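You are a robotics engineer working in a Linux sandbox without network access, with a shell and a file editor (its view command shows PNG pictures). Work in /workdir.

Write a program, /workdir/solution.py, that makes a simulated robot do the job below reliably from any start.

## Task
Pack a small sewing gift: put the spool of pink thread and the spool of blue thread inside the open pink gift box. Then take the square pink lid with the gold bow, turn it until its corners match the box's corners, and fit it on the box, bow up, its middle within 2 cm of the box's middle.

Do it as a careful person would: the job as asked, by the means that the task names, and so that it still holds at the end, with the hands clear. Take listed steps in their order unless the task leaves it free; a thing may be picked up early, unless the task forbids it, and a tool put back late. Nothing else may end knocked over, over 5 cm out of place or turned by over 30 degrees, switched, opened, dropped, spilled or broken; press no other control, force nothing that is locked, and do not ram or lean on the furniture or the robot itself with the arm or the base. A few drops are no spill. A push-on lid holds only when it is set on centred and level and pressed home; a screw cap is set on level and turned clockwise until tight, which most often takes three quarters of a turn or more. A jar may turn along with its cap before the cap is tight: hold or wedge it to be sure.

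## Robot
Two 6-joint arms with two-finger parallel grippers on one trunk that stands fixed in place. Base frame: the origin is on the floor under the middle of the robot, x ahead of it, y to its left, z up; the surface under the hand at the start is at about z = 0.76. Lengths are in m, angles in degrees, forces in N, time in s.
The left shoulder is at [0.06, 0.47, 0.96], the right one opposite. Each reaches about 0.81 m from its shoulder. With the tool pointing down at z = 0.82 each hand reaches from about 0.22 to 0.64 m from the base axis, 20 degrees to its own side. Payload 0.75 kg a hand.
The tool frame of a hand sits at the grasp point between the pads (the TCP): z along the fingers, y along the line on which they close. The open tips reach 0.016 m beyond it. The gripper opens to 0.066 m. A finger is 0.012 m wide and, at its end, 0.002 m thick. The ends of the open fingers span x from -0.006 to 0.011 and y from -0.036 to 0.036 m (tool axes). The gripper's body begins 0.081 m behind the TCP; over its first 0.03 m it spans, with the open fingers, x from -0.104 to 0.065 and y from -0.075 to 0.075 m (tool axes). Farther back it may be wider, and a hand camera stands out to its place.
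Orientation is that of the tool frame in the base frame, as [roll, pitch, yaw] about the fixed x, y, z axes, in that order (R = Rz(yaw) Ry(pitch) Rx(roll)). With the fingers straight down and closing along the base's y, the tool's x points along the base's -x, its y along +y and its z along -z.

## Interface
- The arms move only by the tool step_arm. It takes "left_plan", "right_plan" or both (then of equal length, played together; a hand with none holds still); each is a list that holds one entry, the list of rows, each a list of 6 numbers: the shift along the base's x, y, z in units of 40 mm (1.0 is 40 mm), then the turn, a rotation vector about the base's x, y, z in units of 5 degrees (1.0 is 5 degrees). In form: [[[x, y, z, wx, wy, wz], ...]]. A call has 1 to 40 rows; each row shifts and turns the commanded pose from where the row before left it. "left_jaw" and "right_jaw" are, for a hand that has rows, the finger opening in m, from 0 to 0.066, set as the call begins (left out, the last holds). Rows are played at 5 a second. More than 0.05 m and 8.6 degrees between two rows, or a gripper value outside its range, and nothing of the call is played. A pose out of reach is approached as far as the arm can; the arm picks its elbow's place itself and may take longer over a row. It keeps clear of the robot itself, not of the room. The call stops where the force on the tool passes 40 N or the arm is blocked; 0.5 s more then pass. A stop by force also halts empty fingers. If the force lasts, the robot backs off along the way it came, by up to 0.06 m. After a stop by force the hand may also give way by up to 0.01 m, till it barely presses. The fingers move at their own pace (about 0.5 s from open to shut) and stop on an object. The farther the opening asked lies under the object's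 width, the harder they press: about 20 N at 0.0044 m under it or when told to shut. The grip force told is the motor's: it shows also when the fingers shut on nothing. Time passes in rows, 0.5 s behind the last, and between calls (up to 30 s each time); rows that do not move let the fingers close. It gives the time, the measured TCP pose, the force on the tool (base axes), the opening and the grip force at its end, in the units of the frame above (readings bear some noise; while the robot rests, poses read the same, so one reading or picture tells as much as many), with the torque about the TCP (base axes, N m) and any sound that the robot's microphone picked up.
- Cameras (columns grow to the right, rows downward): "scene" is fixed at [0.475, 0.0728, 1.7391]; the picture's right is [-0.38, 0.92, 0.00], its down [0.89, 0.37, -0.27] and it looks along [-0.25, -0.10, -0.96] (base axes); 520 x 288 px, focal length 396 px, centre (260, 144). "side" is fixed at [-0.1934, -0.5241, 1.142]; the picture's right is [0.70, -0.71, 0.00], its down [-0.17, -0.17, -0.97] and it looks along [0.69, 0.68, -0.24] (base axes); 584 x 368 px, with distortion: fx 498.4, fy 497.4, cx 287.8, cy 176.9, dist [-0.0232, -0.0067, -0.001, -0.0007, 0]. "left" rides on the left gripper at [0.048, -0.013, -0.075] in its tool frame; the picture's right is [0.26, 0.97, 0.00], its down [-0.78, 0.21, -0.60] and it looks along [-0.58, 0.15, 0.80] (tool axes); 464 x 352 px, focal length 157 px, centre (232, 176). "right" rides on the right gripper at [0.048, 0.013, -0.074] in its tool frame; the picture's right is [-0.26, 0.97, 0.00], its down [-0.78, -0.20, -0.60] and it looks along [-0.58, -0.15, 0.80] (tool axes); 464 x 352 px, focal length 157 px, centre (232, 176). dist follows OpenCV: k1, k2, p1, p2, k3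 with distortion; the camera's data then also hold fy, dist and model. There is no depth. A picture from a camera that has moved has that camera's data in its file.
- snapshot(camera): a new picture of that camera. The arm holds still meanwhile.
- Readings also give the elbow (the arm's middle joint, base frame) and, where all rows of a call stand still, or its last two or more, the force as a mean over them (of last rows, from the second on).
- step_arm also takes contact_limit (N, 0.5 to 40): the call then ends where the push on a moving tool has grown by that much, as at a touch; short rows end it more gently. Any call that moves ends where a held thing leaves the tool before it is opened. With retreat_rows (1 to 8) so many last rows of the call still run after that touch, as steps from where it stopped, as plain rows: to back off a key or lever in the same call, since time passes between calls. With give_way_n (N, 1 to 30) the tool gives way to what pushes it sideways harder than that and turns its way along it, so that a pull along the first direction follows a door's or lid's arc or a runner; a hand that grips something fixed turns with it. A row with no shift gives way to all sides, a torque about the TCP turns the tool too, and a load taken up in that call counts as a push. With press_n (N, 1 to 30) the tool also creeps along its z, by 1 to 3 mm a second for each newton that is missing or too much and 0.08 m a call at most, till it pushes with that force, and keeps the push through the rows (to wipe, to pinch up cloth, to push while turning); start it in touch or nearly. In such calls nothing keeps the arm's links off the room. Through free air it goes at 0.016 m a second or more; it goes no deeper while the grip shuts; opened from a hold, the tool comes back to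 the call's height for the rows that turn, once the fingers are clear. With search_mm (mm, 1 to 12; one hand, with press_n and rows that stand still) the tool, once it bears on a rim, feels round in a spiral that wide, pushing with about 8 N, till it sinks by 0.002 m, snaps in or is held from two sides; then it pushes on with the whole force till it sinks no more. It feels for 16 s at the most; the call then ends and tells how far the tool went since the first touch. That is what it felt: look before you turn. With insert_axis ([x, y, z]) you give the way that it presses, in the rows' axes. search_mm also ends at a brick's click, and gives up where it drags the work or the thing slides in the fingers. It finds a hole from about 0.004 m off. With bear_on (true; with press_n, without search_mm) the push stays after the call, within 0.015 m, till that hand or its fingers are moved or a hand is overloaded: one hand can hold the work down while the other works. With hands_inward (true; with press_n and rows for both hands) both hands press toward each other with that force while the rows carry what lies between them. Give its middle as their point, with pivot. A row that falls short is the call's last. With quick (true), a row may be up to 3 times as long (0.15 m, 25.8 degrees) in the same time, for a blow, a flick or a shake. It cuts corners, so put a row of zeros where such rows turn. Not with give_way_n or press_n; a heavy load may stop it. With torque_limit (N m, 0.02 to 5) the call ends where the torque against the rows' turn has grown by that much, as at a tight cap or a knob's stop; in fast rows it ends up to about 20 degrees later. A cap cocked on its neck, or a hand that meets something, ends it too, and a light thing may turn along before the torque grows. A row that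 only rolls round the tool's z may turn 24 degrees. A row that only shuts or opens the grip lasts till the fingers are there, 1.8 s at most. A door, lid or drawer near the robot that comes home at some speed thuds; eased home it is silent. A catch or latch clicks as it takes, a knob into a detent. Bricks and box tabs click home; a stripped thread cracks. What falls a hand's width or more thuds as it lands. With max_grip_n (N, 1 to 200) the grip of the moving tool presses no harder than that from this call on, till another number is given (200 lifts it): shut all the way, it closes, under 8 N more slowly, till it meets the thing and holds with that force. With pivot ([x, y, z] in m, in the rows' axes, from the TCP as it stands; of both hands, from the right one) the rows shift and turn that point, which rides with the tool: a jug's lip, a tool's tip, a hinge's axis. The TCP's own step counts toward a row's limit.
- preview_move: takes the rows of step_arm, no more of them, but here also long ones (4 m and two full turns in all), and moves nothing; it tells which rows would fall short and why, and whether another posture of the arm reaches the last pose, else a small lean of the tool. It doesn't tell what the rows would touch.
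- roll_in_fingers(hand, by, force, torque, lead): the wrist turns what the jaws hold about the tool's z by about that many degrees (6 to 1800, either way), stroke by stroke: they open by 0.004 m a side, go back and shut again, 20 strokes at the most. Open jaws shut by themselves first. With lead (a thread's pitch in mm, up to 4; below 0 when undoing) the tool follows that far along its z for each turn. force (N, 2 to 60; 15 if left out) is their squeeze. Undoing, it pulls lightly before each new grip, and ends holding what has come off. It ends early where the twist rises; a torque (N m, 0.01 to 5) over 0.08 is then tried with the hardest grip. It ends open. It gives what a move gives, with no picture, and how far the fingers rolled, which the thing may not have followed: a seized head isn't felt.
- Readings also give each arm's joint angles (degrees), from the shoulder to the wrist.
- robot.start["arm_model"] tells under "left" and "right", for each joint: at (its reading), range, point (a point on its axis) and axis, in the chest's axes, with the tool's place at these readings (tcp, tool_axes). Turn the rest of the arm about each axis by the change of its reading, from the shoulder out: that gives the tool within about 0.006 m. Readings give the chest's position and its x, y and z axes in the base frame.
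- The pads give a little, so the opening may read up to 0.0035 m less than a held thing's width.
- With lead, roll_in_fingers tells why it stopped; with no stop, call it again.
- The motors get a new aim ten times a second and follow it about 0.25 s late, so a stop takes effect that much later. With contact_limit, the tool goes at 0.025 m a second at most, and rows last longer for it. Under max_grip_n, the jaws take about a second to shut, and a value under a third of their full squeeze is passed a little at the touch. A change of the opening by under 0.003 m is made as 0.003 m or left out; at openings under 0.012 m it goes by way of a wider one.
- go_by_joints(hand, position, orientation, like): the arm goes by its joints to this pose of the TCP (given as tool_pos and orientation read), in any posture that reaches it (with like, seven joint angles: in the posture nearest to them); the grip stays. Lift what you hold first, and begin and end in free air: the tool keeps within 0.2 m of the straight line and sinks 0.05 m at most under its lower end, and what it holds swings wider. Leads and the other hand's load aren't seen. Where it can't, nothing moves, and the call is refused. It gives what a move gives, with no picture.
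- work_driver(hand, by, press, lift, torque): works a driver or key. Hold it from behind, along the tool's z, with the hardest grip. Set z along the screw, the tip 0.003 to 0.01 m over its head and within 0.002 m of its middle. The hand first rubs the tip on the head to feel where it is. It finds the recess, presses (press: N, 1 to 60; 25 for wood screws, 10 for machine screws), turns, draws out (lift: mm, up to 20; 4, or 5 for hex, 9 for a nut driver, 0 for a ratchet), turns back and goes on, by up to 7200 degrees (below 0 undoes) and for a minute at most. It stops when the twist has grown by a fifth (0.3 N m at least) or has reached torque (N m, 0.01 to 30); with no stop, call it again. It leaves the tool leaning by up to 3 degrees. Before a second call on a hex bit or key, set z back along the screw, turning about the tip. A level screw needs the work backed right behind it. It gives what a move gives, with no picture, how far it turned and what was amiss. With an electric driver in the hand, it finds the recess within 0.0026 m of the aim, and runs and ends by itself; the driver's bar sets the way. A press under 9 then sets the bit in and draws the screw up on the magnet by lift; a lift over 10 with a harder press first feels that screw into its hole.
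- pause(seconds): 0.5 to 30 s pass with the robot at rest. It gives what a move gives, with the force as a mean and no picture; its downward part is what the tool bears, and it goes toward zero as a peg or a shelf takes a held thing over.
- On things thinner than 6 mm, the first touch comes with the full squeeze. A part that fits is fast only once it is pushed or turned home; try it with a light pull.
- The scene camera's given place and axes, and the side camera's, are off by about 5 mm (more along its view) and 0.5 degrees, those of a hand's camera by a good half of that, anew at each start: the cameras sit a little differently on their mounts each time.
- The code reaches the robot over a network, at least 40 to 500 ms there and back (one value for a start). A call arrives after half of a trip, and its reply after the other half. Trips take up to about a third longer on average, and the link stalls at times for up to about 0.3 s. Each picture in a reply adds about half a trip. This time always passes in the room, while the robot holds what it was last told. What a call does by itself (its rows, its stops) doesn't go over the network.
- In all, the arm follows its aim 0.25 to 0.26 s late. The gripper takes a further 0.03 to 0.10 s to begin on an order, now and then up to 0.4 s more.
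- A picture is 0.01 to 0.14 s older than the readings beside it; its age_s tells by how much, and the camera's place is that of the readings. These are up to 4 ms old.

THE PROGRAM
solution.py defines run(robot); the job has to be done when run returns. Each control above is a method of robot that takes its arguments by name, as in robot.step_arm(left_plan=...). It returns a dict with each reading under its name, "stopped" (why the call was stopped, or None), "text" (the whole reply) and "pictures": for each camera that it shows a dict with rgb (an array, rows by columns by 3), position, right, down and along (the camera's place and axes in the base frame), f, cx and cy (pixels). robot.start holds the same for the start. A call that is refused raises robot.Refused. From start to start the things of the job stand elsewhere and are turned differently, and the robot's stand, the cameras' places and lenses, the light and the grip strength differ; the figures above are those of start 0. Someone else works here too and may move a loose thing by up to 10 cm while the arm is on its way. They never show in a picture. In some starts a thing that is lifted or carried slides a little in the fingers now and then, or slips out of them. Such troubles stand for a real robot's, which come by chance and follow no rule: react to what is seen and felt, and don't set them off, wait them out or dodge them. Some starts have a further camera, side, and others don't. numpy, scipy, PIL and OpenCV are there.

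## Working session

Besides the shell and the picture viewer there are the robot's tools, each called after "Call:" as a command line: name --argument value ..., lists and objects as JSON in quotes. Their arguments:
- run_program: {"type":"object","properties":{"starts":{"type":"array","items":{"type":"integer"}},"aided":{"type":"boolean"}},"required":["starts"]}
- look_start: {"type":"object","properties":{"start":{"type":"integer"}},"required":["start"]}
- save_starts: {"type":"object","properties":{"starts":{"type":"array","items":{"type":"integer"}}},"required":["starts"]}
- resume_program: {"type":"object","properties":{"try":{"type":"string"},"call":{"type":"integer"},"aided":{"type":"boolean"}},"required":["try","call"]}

Start 0 reads:
time_s: 0.0
left_tool_pos: [0.2685, 0.111, 1.0841]
left_orientation: [179.4, -0.3, 179.9]
left_force: [-1.3, 1.1, -0.4]
left_torque: [-0.02, -0.05, 0.03]
left_opening: 0.0659
left_grasp_force: 0.0
left_joint angles: [59.9, 12.0, 0.0, 69.8, 0.0, 98.9, 59.7]
left_elbow: [0.1209, 0.3659, 1.2412]
right_tool_pos: [0.2741, -0.0957, 1.0703]
right_orientation: [-179.4, -0.4, 180.0]
right_force: [-0.2, -0.7, -0.7]
right_torque: [-0.03, -0.01, -0.01]
right_opening: 0.0659
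right_grasp_force: 0.0
right_joint angles: [60.2, 15.1, 0.0, 68.0, 0.0, 97.6, 60.1]
right_elbow: [0.127, -0.3522, 1.234]
chest position: [0.0, -0.0001, 0.96]
chest axes: [[1.0, -0.0002, 0.0], [0.0002, 1.0, 0.0], [0.0, 0.0, 1.0]]
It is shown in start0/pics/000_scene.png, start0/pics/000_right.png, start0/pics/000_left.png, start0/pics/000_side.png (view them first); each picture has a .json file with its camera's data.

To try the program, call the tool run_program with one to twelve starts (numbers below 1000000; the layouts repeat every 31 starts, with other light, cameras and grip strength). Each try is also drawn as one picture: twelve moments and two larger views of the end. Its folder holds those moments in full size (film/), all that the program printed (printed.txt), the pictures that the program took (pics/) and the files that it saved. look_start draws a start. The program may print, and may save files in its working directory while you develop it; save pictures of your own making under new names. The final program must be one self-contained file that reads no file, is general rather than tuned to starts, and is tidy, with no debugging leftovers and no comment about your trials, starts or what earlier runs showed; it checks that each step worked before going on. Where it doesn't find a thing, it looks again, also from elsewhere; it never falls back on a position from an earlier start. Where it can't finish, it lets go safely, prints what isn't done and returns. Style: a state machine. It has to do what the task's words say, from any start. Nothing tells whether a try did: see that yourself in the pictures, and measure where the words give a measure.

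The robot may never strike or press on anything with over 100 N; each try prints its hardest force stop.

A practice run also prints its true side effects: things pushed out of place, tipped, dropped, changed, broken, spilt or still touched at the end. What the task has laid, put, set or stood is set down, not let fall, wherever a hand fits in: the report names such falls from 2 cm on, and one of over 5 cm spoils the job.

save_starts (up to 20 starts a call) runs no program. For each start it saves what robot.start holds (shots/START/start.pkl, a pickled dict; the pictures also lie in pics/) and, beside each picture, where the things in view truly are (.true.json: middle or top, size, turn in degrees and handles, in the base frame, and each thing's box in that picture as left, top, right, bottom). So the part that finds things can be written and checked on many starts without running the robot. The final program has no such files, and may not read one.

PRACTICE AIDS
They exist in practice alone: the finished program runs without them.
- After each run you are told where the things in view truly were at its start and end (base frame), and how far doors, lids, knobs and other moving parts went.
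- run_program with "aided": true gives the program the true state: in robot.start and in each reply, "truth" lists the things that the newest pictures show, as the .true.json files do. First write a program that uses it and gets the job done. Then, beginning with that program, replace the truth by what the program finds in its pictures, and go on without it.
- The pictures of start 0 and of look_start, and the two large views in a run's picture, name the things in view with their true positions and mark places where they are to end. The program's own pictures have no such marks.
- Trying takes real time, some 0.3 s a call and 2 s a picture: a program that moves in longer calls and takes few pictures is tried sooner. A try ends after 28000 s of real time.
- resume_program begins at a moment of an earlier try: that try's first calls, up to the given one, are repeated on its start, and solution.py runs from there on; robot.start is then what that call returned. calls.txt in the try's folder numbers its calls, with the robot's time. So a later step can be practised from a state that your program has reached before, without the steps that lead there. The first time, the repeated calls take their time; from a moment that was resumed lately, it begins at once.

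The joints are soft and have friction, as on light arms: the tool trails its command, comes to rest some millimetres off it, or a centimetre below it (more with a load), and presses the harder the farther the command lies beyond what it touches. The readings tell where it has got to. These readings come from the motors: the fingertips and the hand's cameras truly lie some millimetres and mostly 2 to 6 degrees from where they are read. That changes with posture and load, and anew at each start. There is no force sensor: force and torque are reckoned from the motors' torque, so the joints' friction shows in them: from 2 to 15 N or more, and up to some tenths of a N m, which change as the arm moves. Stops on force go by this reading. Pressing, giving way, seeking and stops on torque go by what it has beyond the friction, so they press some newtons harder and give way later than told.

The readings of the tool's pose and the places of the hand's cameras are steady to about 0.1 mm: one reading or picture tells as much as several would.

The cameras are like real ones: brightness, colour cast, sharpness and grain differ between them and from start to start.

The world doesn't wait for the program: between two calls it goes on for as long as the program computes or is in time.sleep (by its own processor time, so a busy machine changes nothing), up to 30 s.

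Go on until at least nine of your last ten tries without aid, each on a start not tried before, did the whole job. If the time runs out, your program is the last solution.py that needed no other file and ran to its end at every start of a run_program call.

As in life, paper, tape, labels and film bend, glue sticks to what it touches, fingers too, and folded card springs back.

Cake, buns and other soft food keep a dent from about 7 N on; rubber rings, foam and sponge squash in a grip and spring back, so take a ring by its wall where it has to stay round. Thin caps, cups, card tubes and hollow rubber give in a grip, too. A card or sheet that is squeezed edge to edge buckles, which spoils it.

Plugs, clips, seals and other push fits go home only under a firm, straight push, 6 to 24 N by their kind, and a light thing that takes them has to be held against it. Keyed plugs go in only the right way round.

```bash
cd /workdir; ls -laR . | head -50; cat start0/pics/*.json; nproc; free -g; python3 -c "import cv2, scipy, numpy, sys; print(cv2.__version__, scipy.__version__, numpy.__version__, sys.version)"
```

```text
.:
total 16
drwxr-xr-x  4 agent agent 4096 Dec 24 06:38 .
drwxr-xr-x 22 root  root  4096 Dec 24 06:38 ..
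drwxr-xr-x  2 agent agent 4096 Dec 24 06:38 pics
drwxr-xr-x  3 agent agent 4096 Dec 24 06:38 start0

./pics:
total 8
drwxr-xr-x 2 agent agent 4096 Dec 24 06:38 .
drwxr-xr-x 4 agent agent 4096 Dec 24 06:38 ..

./start0:
total 12
drwxr-xr-x 3 agent agent 4096 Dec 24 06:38 .
drwxr-xr-x 4 agent agent 4096 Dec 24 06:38 ..
drwxr-xr-x 2 agent agent 4096 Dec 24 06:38 pics

./start0/pics:
total 952
drwxr-xr-x 2 agent agent   4096 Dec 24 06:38 .
drwxr-xr-x 3 agent agent   4096 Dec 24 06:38 ..
-rw-r--r-- 1 agent agent    194 Jan  1  1970 000_left.json
-rw-r--r-- 1 agent agent 211306 Jan  1  1970 000_left.png
-rw-r--r-- 1 agent agent    200 Jan  1  1970 000_right.json
-rw-r--r-- 1 agent agent 248288 Jan  1  1970 000_right.png
-rw-r--r-- 1 agent agent    197 Jan  1  1970 000_scene.json
-rw-r--r-- 1 agent agent 249323 Jan  1  1970 000_scene.png
-rw-r--r-- 1 agent agent    279 Jan  1  1970 000_side.json
-rw-r--r-- 1 agent agent 235018 Jan  1  1970 000_side.png
{"position": [0.2205, 0.0971, 1.1593], "right": [-0.2547, 0.967, 0.012], "down": [0.78, 0.1981, 0.5936], "along": [0.5716, 0.1606, -0.8047], "f": 157.1, "cx": 232.0, "cy": 176.0, "age_s": 0.015}{"position": [0.2266, -0.0826, 1.1436], "right": [0.2547, 0.9669, -0.0117], "down": [0.7803, -0.1984, 0.5931], "along": [0.5711, -0.1602, -0.805], "f": 157.1, "cx": 232.0, "cy": 176.0, "age_s": 0.022}{"position": [0.475, 0.0728, 1.7391], "right": [-0.3837, 0.9235, 0.0], "down": [0.8889, 0.3694, -0.2708], "along": [-0.2501, -0.1039, -0.9626], "f": 395.6, "cx": 260.0, "cy": 144.0, "age_s": 0.103}{"position": [-0.1934, -0.5241, 1.142], "right": [0.7036, -0.7106, 0.0], "down": [-0.1695, -0.1679, -0.9711], "along": [0.6901, 0.6833, -0.2386], "f": 498.4, "cx": 287.8, "cy": 176.9, "fy": 497.4, "dist": [-0.0232, -0.0067, -0.001, -0.0007, 0], "model":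 "radial", "age_s": 0.117}2
               total        used        free      shared  buff/cache   available
Mem:               3           0           3           0           0           3
Swap:              0           0           0
4.12.0 1.16.1 2.3.5 3.13.15 (main, Aug  5 2026, 12:25:43) [GCC 15.3.0]
```

View /workdir/start0/pics/000_scene.png

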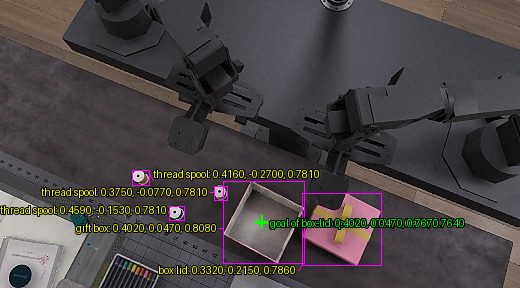

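View /workdir/start0/pics/000_right.png

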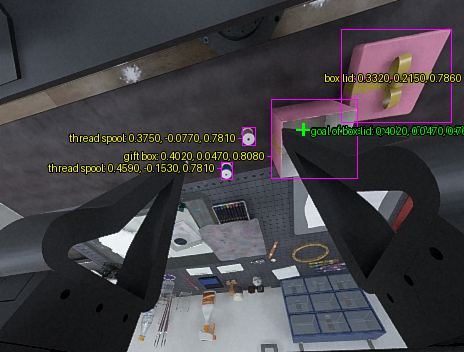

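View /workdir/start0/pics/000_left.png

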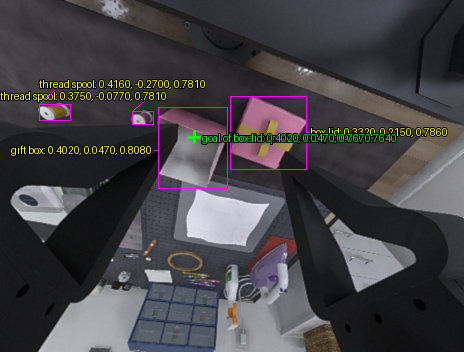

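View /workdir/start0/pics/000_side.png

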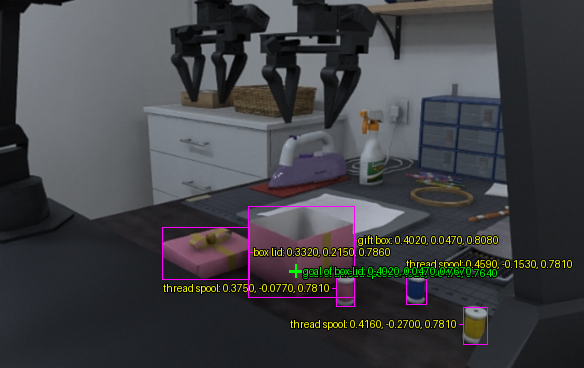

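Call:
save_starts --starts '[0,1,2,3,4,5,6,7,8,9,10,11,12,13,14,15,16,17,18,19]'

```text
shots/0: start.pkl, pics/000_scene.true.json, pics/000_right.true.json, pics/000_left.true.json, pics/000_side.true.json
shots/1: start.pkl, pics/000_scene.true.json, pics/000_right.true.json, pics/000_left.true.json, pics/000_side.true.json
shots/2: start.pkl, pics/000_scene.true.json, pics/000_right.true.json, pics/000_left.true.json, pics/000_side.true.json
shots/3: start.pkl, pics/000_scene.true.json, pics/000_right.true.json, pics/000_left.true.json, pics/000_side.true.json
shots/4: start.pkl, pics/000_scene.true.json, pics/000_right.true.json, pics/000_left.true.json, pics/000_side.true.json
shots/5: start.pkl, pics/000_scene.true.json, pics/000_right.true.json, pics/000_left.true.json, pics/000_side.true.json
shots/6: start.pkl, pics/000_scene.true.json, pics/000_right.true.json, pics/000_left.true.json, pics/000_side.true.json
shots/7: start.pkl, pics/000_scene.true.json, pics/000_right.true.json, pics/000_left.true.json, pics/000_side.true.json
shots/8: start.pkl, pics/000_scene.true.json, pics/000_right.true.json, pics/000_left.true.json, pics/000_side.true.json
shots/9: start.pkl, pics/000_scene.true.json, pics/000_right.true.json, pics/000_left.true.json, pics/000_side.true.json
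shots/10: start.pkl, pics/000_scene.true.json, pics/000_right.true.json, pics/000_left.true.json, pics/000_side.true.json
shots/11: start.pkl, pics/000_scene.true.json, pics/000_right.true.json, pics/000_left.true.json, pics/000_side.true.json
shots/12: start.pkl, pics/000_scene.true.json, pics/000_right.true.json, pics/000_left.true.json, pics/000_side.true.json
shots/13: start.pkl, pics/000_scene.true.json, pics/000_right.true.json, pics/000_left.true.json, pics/000_side.true.json
shots/14: start.pkl, pics/000_scene.true.json, pics/000_right.true.json, pics/000_left.true.json, pics/000_side.true.json
shots/15: start.pkl, pics/000_scene.true.json, pics/000_right.true.json, pics/000_left.true.json, pics/000_side.true.json
shots/16: start.pkl, pics/000_scene.true.json, pics/000_right.true.json, pics/000_left.true.json, pics/000_side.true.json
shots/17: start.pkl, pics/000_scene.true.json, pics/000_right.true.json, pics/000_left.true.json, pics/000_side.true.json
shots/18: start.pkl, pics/000_scene.true.json, pics/000_right.true.json, pics/000_left.true.json, pics/000_side.true.json
shots/19: start.pkl, pics/000_scene.true.json, pics/000_right.true.json, pics/000_left.true.json, pics/000_side.true.json
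```

```bash
cd /workdir; ls -R shots/0; cat shots/0/pics/000_scene.true.json; echo; python3 -c "
import pickle
d=pickle.load(open('shots/0/start.pkl','rb'))
for k,v in d.items():
    if k=='pictures':
        for c,p in v.items(): print(c,{a:(b.shape if a=='rgb' else b) for a,b in p.items()})
    else: print(k,repr(v))
"
```

```text
shots/0:
pics
start.pkl

shots/0/pics:
000_left.json
000_left.png
000_left.true.json
000_right.json
000_right.png
000_right.true.json
000_scene.json
000_scene.png
000_scene.true.json
000_side.json
000_side.png
000_side.true.json
{"time_s": 0.0, "things": [{"name": "thread spool", "centre": [0.375, -0.077, 0.781], "size": [0.028, 0.028, 0.043], "yaw": -67.0, "tilt": 0, "foot_top_z": [0.76, 0.803], "box": [214, 186, 227, 200]}, {"name": "gift box", "top": [0.402, 0.047, 0.764], "size": [0.124, 0.124], "yaw": -5.0}, {"name": "thread spool", "centre": [0.459, -0.153, 0.781], "size": [0.028, 0.028, 0.043], "yaw": -172.0, "tilt": 0, "foot_top_z": [0.76, 0.803], "box": [169, 206, 184, 220]}, {"name": "box lid", "centre": [0.332, 0.215, 0.786], "size": [0.139, 0.139, 0.052], "yaw": -5.0, "tilt": 0, "foot_top_z": [0.76, 0.812], "box": [302, 193, 381, 265]}, {"name": "gift box", "centre": [0.402, 0.047, 0.808], "size": [0.131, 0.131, 0.097], "yaw": -5.0, "tilt": 0, "foot_top_z": [0.76, 0.857], "box": [223, 181, 304, 263]}, {"name": "thread spool", "centre": [0.416, -0.27, 0.781], "size": [0.028, 0.028, 0.043], "yaw": -90.0, "tilt": 0, "foot_top_z": [0.76, 0.803], "box": [132, 170, 149, 185]}]}
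stopped None
text 'time_s: 0.0\nleft_tool_pos: [0.2685, 0.111, 1.0841]\nleft_orientation: [179.4, -0.3, 179.9]\nleft_force: [-1.3, 1.1, -0.4]\nleft_torque: [-0.02, -0.05, 0.03]\nleft_opening: 0.0659\nleft_grasp_force: 0.0\nleft_joint angles: [59.9, 12.0, 0.0, 69.8, 0.0, 98.9, 59.7]\nleft_elbow: [0.1209, 0.3659, 1.2412]\nright_tool_pos: [0.2741, -0.0957, 1.0703]\nright_orientation: [-179.4, -0.4, 180.0]\nright_force: [-0.2, -0.7, -0.7]\nright_torque: [-0.03, -0.01, -0.01]\nright_opening: 0.0659\nright_grasp_force: 0.0\nright_joint angles: [60.2, 15.1, 0.0, 68.0, 0.0, 97.6, 60.1]\nright_elbow: [0.127, -0.3522, 1.234]\nchest position: [0.0, -0.0001, 0.96]\nchest axes: [[1.0, -0.0002, 0.0], [0.0002, 1.0, 0.0], [0.0, 0.0, 1.0]]'
time_s 0.0
left_tool_pos [0.2685, 0.111, 1.0841]
left_orientation [179.4, -0.3, 179.9]
left_force [-1.3, 1.1, -0.4]
left_torque [-0.02, -0.05, 0.03]
left_opening 0.0659
left_grasp_force 0.0
left_joint angles [59.9, 12.0, 0.0, 69.8, 0.0, 98.9, 59.7]
left_elbow [0.1209, 0.3659, 1.2412]
right_tool_pos [0.2741, -0.0957, 1.0703]
right_orientation [-179.4, -0.4, 180.0]
right_force [-0.2, -0.7, -0.7]
right_torque [-0.03, -0.01, -0.01]
right_opening 0.0659
right_grasp_force 0.0
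right_joint angles [60.2, 15.1, 0.0, 68.0, 0.0, 97.6, 60.1]
right_elbow [0.127, -0.3522, 1.234]
chest position [0.0, -0.0001, 0.96]
chest axes [[1.0, -0.0002, 0.0], [0.0002, 1.0, 0.0], [0.0, 0.0, 1.0]]
scene {'position': array([0.475 , 0.0728, 1.7391]), 'right': array([-0.3837,  0.9235,  0.    ]), 'down': array([ 0.8889,  0.3694, -0.2708]), 'along': array([-0.2501, -0.1039, -0.9626]), 'f': 395.6, 'cx': 260.0, 'cy': 144.0, 'age_s': 0.103, 'rgb': (288, 520, 3)}
right {'position': array([ 0.2266, -0.0826,  1.1436]), 'right': array([ 0.2547,  0.9669, -0.0117]), 'down': array([ 0.7803, -0.1984,  0.5931]), 'along': array([ 0.5711, -0.1602, -0.805 ]), 'f': 157.1, 'cx': 232.0, 'cy': 176.0, 'age_s': 0.022, 'rgb': (352, 464, 3)}
left {'position': array([0.2205, 0.0971, 1.1593]), 'right': array([-0.2547,  0.967 ,  0.012 ]), 'down': array([0.78  , 0.1981, 0.5936]), 'along': array([ 0.5716,  0.1606, -0.8047]), 'f': 157.1, 'cx': 232.0, 'cy': 176.0, 'age_s': 0.015, 'rgb': (352, 464, 3)}
side {'position': array([-0.1934, -0.5241,  1.142 ]), 'right': array([ 0.7036, -0.7106,  0.    ]), 'down': array([-0.1695, -0.1679, -0.9711]), 'along': array([ 0.6901,  0.6833, -0.2386]), 'f': 498.4, 'cx': 287.8, 'cy': 176.9, 'fy': 497.4, 'dist': array([-0.0232, -0.0067, -0.001 , -0.0007,  0.    ]), 'model': 'radial', 'age_s': 0.117, 'rgb': (368, 584, 3)}
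arm_model {'left': {'at': [59.86, 11.99, 0.0, 69.85, 0.02, 98.88, 59.73], 'range': [[-175.0, 175.0], [-104.0, 70.0], [0.0, 0.0], [2.0, 178.0], [-175.0, 175.0], [-105.0, 126.0], [-175.0, 175.0]], 'point': [[0.06, 0.47, -0.048], [0.06, 0.47, 0.0], [0.06, 0.47, 0.0], [0.1205, 0.3657, 0.2811], [0.2199, 0.1945, 0.3095], [0.2696, 0.1089, 0.3237], [0.2689, 0.11, 0.219]], 'axis': [[0.0, 0.0, -1.0], [0.8648, 0.5021, 0.0], [0.0, 0.0, 0.0], [0.8648, 0.5021, 0.0], [-0.497, 0.8561, -0.142], [0.8648, 0.502, -0.0004], [0.0066, -0.0106, 0.9999]], 'slides': [False, False, False, False, False, False, False], 'tcp': [0.2684, 0.111, 0.124], 'tool_axes': [[-1.0, 0.0016, 0.0058], [0.0017, 0.9999, 0.0106], [-0.0058, 0.0106, -0.9999]]}, 'right': {'at': [60.23, 15.13, 0.0, 68.01, 0.04, 97.59, 60.13], 'range': [[-175.0, 175.0], [-104.0, 70.0], [0.0, 0.0], [2.0, 178.0], [-175.0, 175.0], [-105.0, 126.0], [-175.0, 175.0]], 'point': [[0.06, -0.47, -0.0481], [0.06, -0.47, 0.0], [0.06, -0.47, 0.0], [0.1274, -0.3521, 0.2741], [0.226, -0.1798, 0.2979], [0.2753, -0.0936, 0.3099], [0.2746, -0.0947, 0.2051]], 'axis': [[0.0, 0.0, 1.0], [-0.8681, 0.4964, 0.0], [0.0, 0.0, 0.0], [-0.8681, 0.4964, 0.0], [0.4929, 0.8619, 0.1194], [-0.8681, 0.4964, 0.0007], [-0.0069, -0.0108, -0.9999]], 'slides': [False, False, False, False, False, False, False], 'tcp': [0.274, -0.0957, 0.1102], 'tool_axes': [[-1.0, -0.0011, 0.0061], [-0.0011, 0.9999, -0.0108], [-0.0061, -0.0108, -0.9999]]}}
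```

Call:
save_starts --starts '[20,21,22,23,24,25,26,27,28,29,30,31,32,33,34,35,36,37,38,39]'

```text
shots/20: start.pkl, pics/000_scene.true.json, pics/000_right.true.json, pics/000_left.true.json, pics/000_side.true.json
shots/21: start.pkl, pics/000_scene.true.json, pics/000_right.true.json, pics/000_left.true.json, pics/000_side.true.json
shots/22: start.pkl, pics/000_scene.true.json, pics/000_right.true.json, pics/000_left.true.json, pics/000_side.true.json
shots/23: start.pkl, pics/000_scene.true.json, pics/000_right.true.json, pics/000_left.true.json, pics/000_side.true.json
shots/24: start.pkl, pics/000_scene.true.json, pics/000_right.true.json, pics/000_left.true.json, pics/000_side.true.json
shots/25: start.pkl, pics/000_scene.true.json, pics/000_right.true.json, pics/000_left.true.json, pics/000_side.true.json
shots/26: start.pkl, pics/000_scene.true.json, pics/000_right.true.json, pics/000_left.true.json, pics/000_side.true.json
shots/27: start.pkl, pics/000_scene.true.json, pics/000_right.true.json, pics/000_left.true.json, pics/000_side.true.json
shots/28: start.pkl, pics/000_scene.true.json, pics/000_right.true.json, pics/000_left.true.json, pics/000_side.true.json
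shots/29: start.pkl, pics/000_scene.true.json, pics/000_right.true.json, pics/000_left.true.json, pics/000_side.true.json
shots/30: start.pkl, pics/000_scene.true.json, pics/000_right.true.json, pics/000_left.true.json, pics/000_side.true.json
shots/31: start.pkl, pics/000_scene.true.json, pics/000_right.true.json, pics/000_left.true.json, pics/000_side.true.json
shots/32: start.pkl, pics/000_scene.true.json, pics/000_right.true.json, pics/000_left.true.json, pics/000_side.true.json
shots/33: start.pkl, pics/000_scene.true.json, pics/000_right.true.json, pics/000_left.true.json, pics/000_side.true.json
shots/34: start.pkl, pics/000_scene.true.json, pics/000_right.true.json, pics/000_left.true.json, pics/000_side.true.json
shots/35: start.pkl, pics/000_scene.true.json, pics/000_right.true.json, pics/000_left.true.json, pics/000_side.true.json
shots/36: start.pkl, pics/000_scene.true.json, pics/000_right.true.json, pics/000_left.true.json, pics/000_side.true.json
shots/37: start.pkl, pics/000_scene.true.json, pics/000_right.true.json, pics/000_left.true.json, pics/000_side.true.json
shots/38: start.pkl, pics/000_scene.true.json, pics/000_right.true.json, pics/000_left.true.json, pics/000_side.true.json
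shots/39: start.pkl, pics/000_scene.true.json, pics/000_right.true.json, pics/000_left.true.json, pics/000_side.true.json
```

```bash
cd /workdir; cat > show_truth.py <<'E'
import pickle, json, glob, os, numpy as np
for s in range(40):
    if not os.path.exists(f'shots/{s}'): continue
    d=pickle.load(open(f'shots/{s}/start.pkl','rb'))
    th={}
    for f in glob.glob(f'shots/{s}/pics/*.true.json'):
        for t in json.load(open(f))['things']:
            if 'centre' in t: th[(t['name'],tuple(t['centre']))]=t
    print(s,list(d['pictures']), 'L',d['left_tool_pos'],'R',d['right_tool_pos'],'chest',d['chest position'], 'scene',d['pictures']['scene']['position'], d['pictures']['scene']['f'], d['pictures']['scene']['rgb'].shape)
    for k in sorted(th): print('    ',k[0],k[1],th[k]['size'],th[k]['yaw'],th[k]['tilt'],th[k]['foot_top_z'])
E
python3 show_truth.py
```

```text
0 ['scene', 'right', 'left', 'side'] L [0.2685, 0.111, 1.0841] R [0.2741, -0.0957, 1.0703] chest [0.0, -0.0001, 0.96] scene [0.475  0.0728 1.7391] 395.6 (288, 520, 3)
     box lid (0.332, 0.215, 0.786) [0.139, 0.139, 0.052] -5.0 0 [0.76, 0.812]
     gift box (0.402, 0.047, 0.808) [0.131, 0.131, 0.097] -5.0 0 [0.76, 0.857]
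     thread spool (0.375, -0.077, 0.781) [0.028, 0.028, 0.043] -67.0 0 [0.76, 0.803]
     thread spool (0.416, -0.27, 0.781) [0.028, 0.028, 0.043] -90.0 0 [0.76, 0.803]
     thread spool (0.459, -0.153, 0.781) [0.028, 0.028, 0.043] -172.0 0 [0.76, 0.803]
1 ['scene', 'right', 'left', 'side'] L [0.394, 0.3078, 1.0854] R [0.2858, -0.0471, 1.0417] chest [0.0, 0.0002, 0.9598] scene [-0.1587  0.0159  2.116 ] 395.6 (288, 520, 3)
     binder clip (0.549, -0.244, 0.78) [0.049, 0.065, 0.025] -123.0 0 [0.767, 0.792]
     box lid (0.369, 0.44, 0.786) [0.139, 0.139, 0.052] 38.0 0 [0.76, 0.812]
     felt pressing board (0.675, 0.3, 0.768) [0.34, 0.33, 0.012] -90.0 0 [0.762, 0.774]
     gift box (0.387, 0.13, 0.808) [0.131, 0.131, 0.097] 154.0 0 [0.76, 0.857]Traceback (most recent call last):
  File "/workdir/show_truth.py", line 10, in <module>
    for k in sorted(th): print('    ',k[0],k[1],th[k]['size'],th[k]['yaw'],th[k]['tilt'],th[k]['foot_top_z'])
                                                ~~~~~^^^^^^^^
KeyError: 'size'
```

```bash
cd /workdir; cat > show_truth.py <<'E'
import pickle, json, glob, os, numpy as np
for s in range(40):
    if not os.path.exists(f'shots/{s}'): continue
    d=pickle.load(open(f'shots/{s}/start.pkl','rb'))
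    th={}
    for f in glob.glob(f'shots/{s}/pics/*.true.json'):
        for t in json.load(open(f))['things']:
            if 'centre' in t and t['name'] in ('box lid','gift box','thread spool'): th[(t['name'],tuple(t['centre']))]=t
    print(s,len(d['pictures']), 'L',np.round(d['left_tool_pos'],2),'R',np.round(d['right_tool_pos'],2), 'scene',np.round(d['pictures']['scene']['position'],2), d['pictures']['scene']['f'])
    print('    ','; '.join(f"{k[0][-5:]} {k[1][0]},{k[1][1]} {th[k]['yaw']:.0f}" for k in sorted(th)), set((tuple(t['size']),tuple(t['foot_top_z'])) for t in th.values()) if s<3 else len(set((tuple(t['size']),tuple(t['foot_top_z'])) for t in th.values())))
E
python3 show_truth.py
```

```text
0 4 L [0.27 0.11 1.08] R [ 0.27 -0.1   1.07] scene [0.48 0.07 1.74] 395.6
     x lid 0.332,0.215 -5; t box 0.402,0.047 -5; spool 0.375,-0.077 -67; spool 0.416,-0.27 -90; spool 0.459,-0.153 -172 {((0.131, 0.131, 0.097), (0.76, 0.857)), ((0.139, 0.139, 0.052), (0.76, 0.812)), ((0.028, 0.028, 0.043), (0.76, 0.803))}
1 4 L [0.39 0.31 1.09] R [ 0.29 -0.05  1.04] scene [-0.16  0.02  2.12] 395.6
     x lid 0.369,0.44 38; t box 0.387,0.13 154; spool 0.322,-0.154 2; spool 0.345,-0.237 -90; spool 0.346,-0.077 -131 {((0.131, 0.131, 0.097), (0.76, 0.857)), ((0.139, 0.139, 0.052), (0.76, 0.812)), ((0.028, 0.028, 0.043), (0.76, 0.803))}
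2 4 L [0.28 0.21 1.13] R [ 0.28 -0.05  1.04] scene [0.03 0.15 1.71] 395.6
     x lid 0.334,0.252 -70; t box 0.319,0.066 72; spool 0.283,-0.063 67; spool 0.345,-0.189 -90; spool 0.452,0.012 14 {((0.131, 0.131, 0.097), (0.76, 0.857)), ((0.139, 0.139, 0.052), (0.76, 0.812)), ((0.028, 0.028, 0.043), (0.76, 0.803))}
3 4 L [0.26 0.13 1.11] R [ 0.32 -0.16  1.04] scene [0.57 0.19 1.74] 323.6
     x lid 0.403,0.333 161; t box 0.419,-0.011 103; spool 0.24,-0.083 -86; spool 0.333,-0.213 -62; spool 0.345,-0.275 -90 3
4 4 L [0.28 0.08 1.07] R [ 0.32 -0.15  1.04] scene [0.57 0.23 1.76] 368.4
     x lid 0.414,0.278 -1; t box 0.398,0.017 -165; spool 0.345,-0.33 -90; spool 0.401,-0.133 -106; spool 0.46,-0.303 -179 3
5 4 L [0.3  0.19 1.11] R [ 0.27 -0.11  1.1 ] scene [0.22 0.24 2.1 ] 395.6
     x lid 0.292,0.273 145; t box 0.362,0.063 71; spool 0.324,-0.13 -121; spool 0.345,-0.267 -90; spool 0.455,-0.088 30 3
6 4 L [0.28 0.09 1.09] R [ 0.38 -0.22  1.04] scene [ 0.   -0.19  1.78] 341.3
     x lid 0.283,0.341 -89; t box 0.368,0.031 -51; spool 0.258,-0.233 -58; spool 0.345,-0.256 -90; spool 0.406,-0.258 165 3
7 4 L [0.31 0.17 1.09] R [ 0.28 -0.08  1.1 ] scene [ 0.38 -0.23  2.1 ] 395.6
     x lid 0.348,0.29 168; t box 0.365,0.062 -87; spool 0.345,-0.223 -90; spool 0.354,-0.136 50; spool 0.397,-0.209 172 3
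8 4 L [0.34 0.1  1.04] R [ 0.3  -0.19  1.11] scene [0.26 0.32 1.85] 298.7
     x lid 0.359,0.345 23; t box 0.303,-0.058 -105; spool 0.28,-0.279 -21; spool 0.345,-0.302 -90; spool 0.426,-0.303 -26 3
9 4 L [0.27 0.12 1.11] R [ 0.33 -0.13  1.04] scene [0.49 0.04 1.72] 353.3
     x lid 0.324,0.247 74; t box 0.347,0.038 -35; spool 0.395,-0.283 -90; spool 0.395,-0.124 69; spool 0.491,-0.064 -105 3
10 4 L [0.33 0.12 1.04] R [ 0.42 -0.29  1.04] scene [ 0.1  -0.19  1.76] 395.6
     x lid 0.288,0.244 121; t box 0.271,-0.035 94; spool 0.343,-0.154 109; spool 0.345,-0.301 -90; spool 0.371,-0.231 -36 3
11 4 L [0.28 0.07 1.08] R [ 0.31 -0.17  1.12] scene [ 0.35 -0.08  1.78] 395.6
     x lid 0.301,0.207 90; t box 0.398,0.03 -138; spool 0.345,-0.31 -90; spool 0.381,-0.126 -97; spool 0.393,-0.31 -78 3
12 4 L [0.32 0.27 1.12] R [ 0.35 -0.08  1.04] scene [0.09 0.08 1.83] 395.6
     x lid 0.271,0.421 86; t box 0.275,0.091 -161; spool 0.24,-0.163 8; spool 0.304,-0.056 99; spool 0.345,-0.221 -90 3
13 4 L [0.34 0.11 1.04] R [ 0.36 -0.22  1.04] scene [-0.    0.03  1.77] 395.6
     x lid 0.302,0.256 -102; t box 0.29,-0.046 -96; spool 0.323,-0.31 79; spool 0.345,-0.354 -90; spool 0.436,-0.157 159 3
14 4 L [0.32 0.16 1.04] R [ 0.33 -0.12  1.04] scene [ 0.47 -0.1   2.15] 395.6
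     x lid 0.369,0.4 -168; t box 0.331,0.093 -112; spool 0.345,-0.24 -90; spool 0.36,-0.15 -62; spool 0.409,-0.204 179 3
15 4 L [0.34 0.11 1.04] R [ 0.35 -0.23  1.07] scene [0.36 0.04 1.83] 381.2
     x lid 0.351,0.316 111; t box 0.396,-0.015 101; spool 0.286,-0.283 -57; spool 0.345,-0.288 -90; spool 0.426,-0.259 104 3
16 4 L [0.27 0.11 1.09] R [ 0.26 -0.12  1.09] scene [0.55 0.15 1.83] 390.5
     x lid 0.35,0.401 20; t box 0.408,-0.063 40; spool 0.333,-0.205 -54; spool 0.345,-0.28 -90; spool 0.47,-0.221 18 3
17 4 L [0.35 0.24 1.09] R [ 0.34 -0.08  1.04] scene [0.3  0.24 1.83] 235.6
     x lid 0.366,0.392 56; t box 0.27,0.12 85; spool 0.345,-0.184 -90; spool 0.36,-0.065 -160; spool 0.424,-0.19 20 3
18 4 L [0.31 0.17 1.11] R [ 0.28 -0.06  1.07] scene [0.6  0.06 2.11] 395.6
     x lid 0.319,0.369 172; t box 0.411,0.06 3; spool 0.32,-0.151 -98; spool 0.345,-0.205 -90; spool 0.474,-0.053 76 3
19 4 L [0.28 0.09 1.07] R [ 0.33 -0.12  1.04] scene [0.44 0.35 2.11] 395.6
     x lid 0.285,0.306 -102; t box 0.395,0.036 4; spool 0.345,-0.232 -90; spool 0.395,-0.222 -43; spool 0.448,-0.182 -144 3
20 4 L [0.33 0.12 1.04] R [ 0.26 -0.12  1.09] scene [0.24 0.27 2.21] 375.0
     x lid 0.381,0.324 121; t box 0.408,-0.003 -75; spool 0.231,-0.111 87; spool 0.345,-0.314 -90; spool 0.395,-0.327 -7 3
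21 4 L [0.35 0.23 1.09] R [ 0.29 -0.04  1.04] scene [ 0.45 -0.08  1.76] 395.6
     x lid 0.364,0.349 123; t box 0.359,0.118 55; spool 0.329,-0.154 49; spool 0.384,-0.17 -90; spool 0.413,-0.08 102 3
22 4 L [0.3  0.2  1.14] R [ 0.34 -0.09  1.04] scene [0.36 0.19 1.77] 395.6
     x lid 0.275,0.331 97; t box 0.389,0.051 -165; spool 0.236,0.024 20; spool 0.345,-0.195 -90; spool 0.407,-0.103 23 3
23 4 L [0.32 0.15 1.07] R [ 0.33 -0.13  1.04] scene [-0.07 -0.08  1.75] 395.6
     x lid 0.306,0.278 -158; t box 0.276,0.085 13; spool 0.332,-0.174 151; spool 0.345,-0.294 -90; spool 0.398,-0.214 91 3
24 4 L [0.35 0.24 1.04] R [ 0.34 -0.09  1.04] scene [ 0.04 -0.02  1.78] 373.2
     x lid 0.288,0.314 -29; t box 0.303,0.107 134; spool 0.229,-0.049 87; spool 0.345,-0.2 -90; spool 0.405,-0.135 55 3
25 4 L [0.36 0.22 1.04] R [ 0.27 -0.1   1.11] scene [0.39 0.34 2.08] 395.6
     x lid 0.28,0.276 -108; t box 0.33,0.061 168; spool 0.345,-0.335 -90; spool 0.346,-0.188 0; spool 0.384,-0.134 93 3
26 4 L [0.27 0.09 1.08] R [ 0.33 -0.13  1.04] scene [0.15 0.14 1.73] 395.6
     x lid 0.394,0.212 -107; t box 0.278,0.015 -107; spool 0.309,-0.193 -42; spool 0.34,-0.127 52; spool 0.345,-0.259 -90 3
27 4 L [0.32 0.33 1.14] R [0.29 0.01 1.04] scene [0.1  0.25 1.79] 349.2
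     x lid 0.294,0.404 132; t box 0.33,0.11 -80; spool 0.237,-0.032 -90; spool 0.28,-0.034 178; spool 0.345,-0.199 -90 3
28 4 L [0.33 0.12 1.04] R [ 0.32 -0.15  1.04] scene [0.28 0.04 1.84] 303.7
     x lid 0.356,0.293 -138; t box 0.362,-0.035 -79; spool 0.246,-0.061 61; spool 0.345,-0.296 -90; spool 0.465,-0.193 -157 3
29 4 L [0.26 0.13 1.11] R [ 0.32 -0.14  1.04] scene [0.55 0.24 1.73] 395.6
     x lid 0.288,0.266 -137; t box 0.341,0.004 146; spool 0.345,-0.277 -90; spool 0.374,-0.122 -153; spool 0.456,-0.135 147 3
30 4 L [0.32 0.16 1.04] R [ 0.27 -0.12  1.1 ] scene [-0.09  0.08  1.73] 395.6
     x lid 0.377,0.285 72; t box 0.368,0.049 2; spool 0.252,-0.173 63; spool 0.376,-0.27 -90; spool 0.4,-0.094 -70 3
31 4 L [0.26 0.12 1.07] R [ 0.27 -0.12  1.07] scene [ 0.38 -0.12  1.73] 395.6
     x lid 0.332,0.215 -5; t box 0.402,0.047 -5; spool 0.375,-0.077 -67; spool 0.416,-0.27 -90; spool 0.459,-0.153 -172 3
32 4 L [0.39 0.36 1.08] R [ 0.29 -0.05  1.04] scene [0.03 0.12 1.82] 395.6
     x lid 0.369,0.44 38; t box 0.387,0.13 154; spool 0.322,-0.154 2; spool 0.345,-0.237 -90; spool 0.346,-0.077 -131 3
33 4 L [0.37 0.2  1.04] R [ 0.29 -0.05  1.04] scene [0.03 0.16 1.71] 395.6
     x lid 0.334,0.252 -70; t box 0.319,0.066 72; spool 0.283,-0.063 67; spool 0.345,-0.189 -90; spool 0.452,0.012 14 3
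34 4 L [0.32 0.14 1.04] R [ 0.37 -0.2   1.04] scene [-0.02 -0.05  1.75] 333.7
     x lid 0.403,0.333 161; t box 0.419,-0.011 103; spool 0.24,-0.083 -86; spool 0.333,-0.213 -62; spool 0.345,-0.275 -90 3
35 4 L [0.27 0.1  1.08] R [ 0.32 -0.15  1.04] scene [ 0.5  -0.14  1.79] 371.2
     x lid 0.414,0.278 -1; t box 0.398,0.017 -165; spool 0.345,-0.33 -90; spool 0.401,-0.133 -106; spool 0.46,-0.303 -179 3
36 4 L [0.3  0.19 1.09] R [ 0.33 -0.13  1.04] scene [0.08 0.23 1.73] 307.0
     x lid 0.292,0.273 145; t box 0.362,0.063 71; spool 0.324,-0.13 -121; spool 0.345,-0.267 -90; spool 0.455,-0.088 30 3
37 4 L [0.32 0.16 1.09] R [ 0.33 -0.13  1.04] scene [0.31 0.07 1.85] 291.5
     x lid 0.283,0.341 -89; t box 0.368,0.031 -51; spool 0.258,-0.233 -58; spool 0.345,-0.256 -90; spool 0.406,-0.258 165 3
38 4 L [0.36 0.22 1.04] R [ 0.28 -0.09  1.08] scene [ 0.24 -0.03  2.14] 395.6
     x lid 0.348,0.29 168; t box 0.365,0.062 -87; spool 0.345,-0.223 -90; spool 0.354,-0.136 50; spool 0.397,-0.209 172 3
39 4 L [0.34 0.08 1.04] R [ 0.44 -0.34  1.04] scene [0.28 0.16 1.87] 266.9
     x lid 0.359,0.345 23; t box 0.303,-0.058 -105; spool 0.28,-0.279 -21; spool 0.345,-0.302 -90; spool 0.426,-0.303 -26 3
```

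```bash
cd /workdir; mkdir -p v; cat > mosaic.py <<'E'
import pickle, sys, numpy as np, cv2
cam=sys.argv[1]; ss=list(map(int,sys.argv[3:])); cols=int(sys.argv[2])
ims=[]
for s in ss:
    d=pickle.load(open(f'shots/{s}/start.pkl','rb'))
    im=d['pictures'][cam]['rgb'][:,:,::-1].copy()
    cv2.putText(im,str(s),(5,20),0,0.7,(0,255,255),2)
    ims.append(im)
while len(ims)%cols: ims.append(np.zeros_like(ims[0]))
cv2.imwrite('v/m.png',np.vstack([np.hstack(ims[i:i+cols]) for i in range(0,len(ims),cols)]))
E
python3 mosaic.py scene 3 0 1 2 3 4 5 6 7 8 9 10 11 12 13 14
```

```text
(no output)
```

View /workdir/v/m.png

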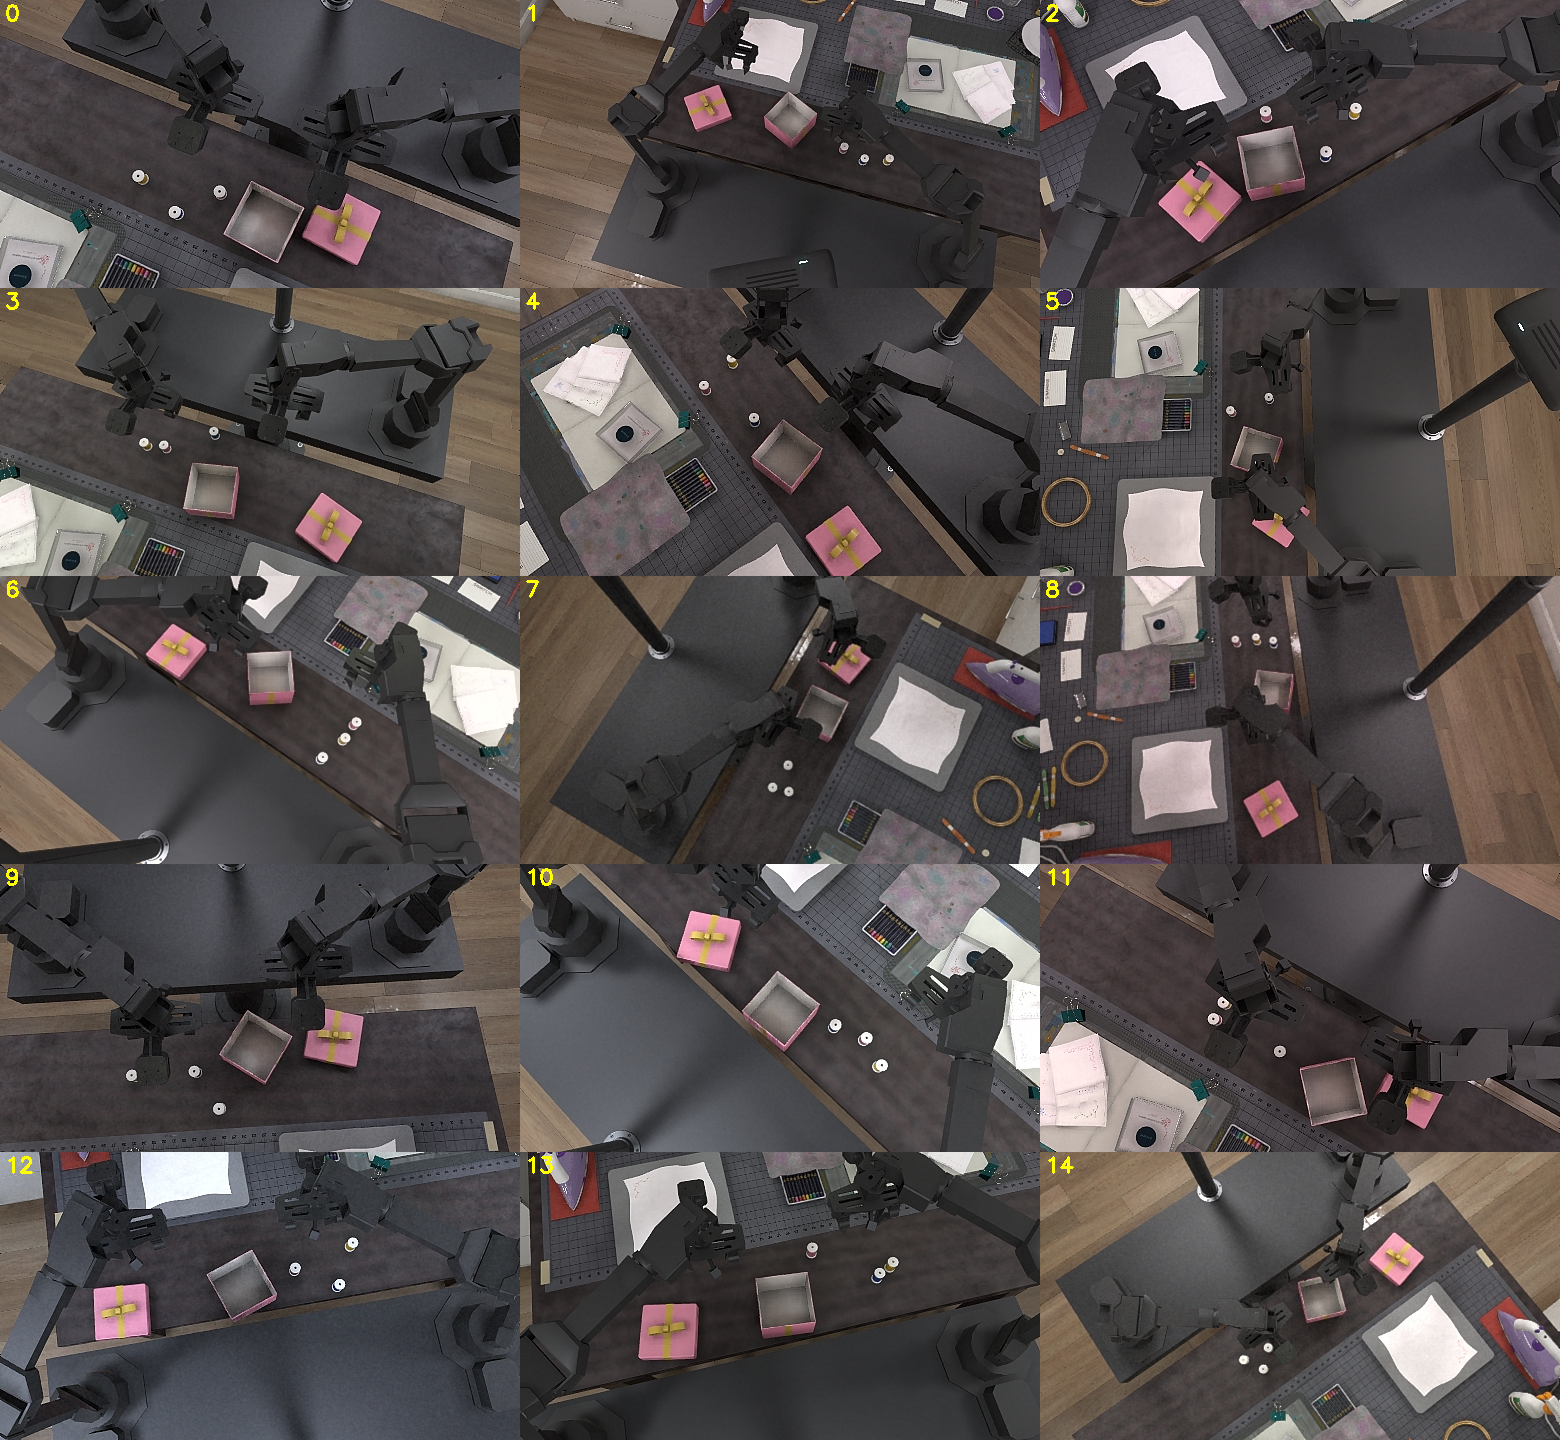

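```bash
cd /workdir; python3 mosaic.py side 3 1 2 3 4 5 6 7 8 9; cp v/m.png v/m1.png; python3 mosaic.py right 3 1 2 3 4 5 6 7 8 9; cp v/m.png v/m2.png; python3 - <<'E'
import pickle,cv2,numpy as np
ims=[]
for s,c in [(0,'right'),(0,'side'),(10,'scene'),(12,'left')]:
    import json
    d=pickle.load(open(f'shots/{s}/start.pkl','rb'))
    im=d['pictures'][c]['rgb'][:,:,::-1]
    t=[t for t in json.load(open(f'shots/{s}/pics/000_{c}.true.json'))['things'] if t['name']=='box lid' and 'box' in t]
    if not t: continue
    l,tp,r,b=t[0]['box']; cx,cy=(l+r)//2,(tp+b)//2
    cr=cv2.getRectSubPix(np.ascontiguousarray(im),(120,120),(cx,cy))
    ims.append(cv2.resize(cr,None,fx=4,fy=4,interpolation=cv2.INTER_CUBIC))
cv2.imwrite('v/m3.png',np.hstack(ims))
E
```

```text
(no output)
```

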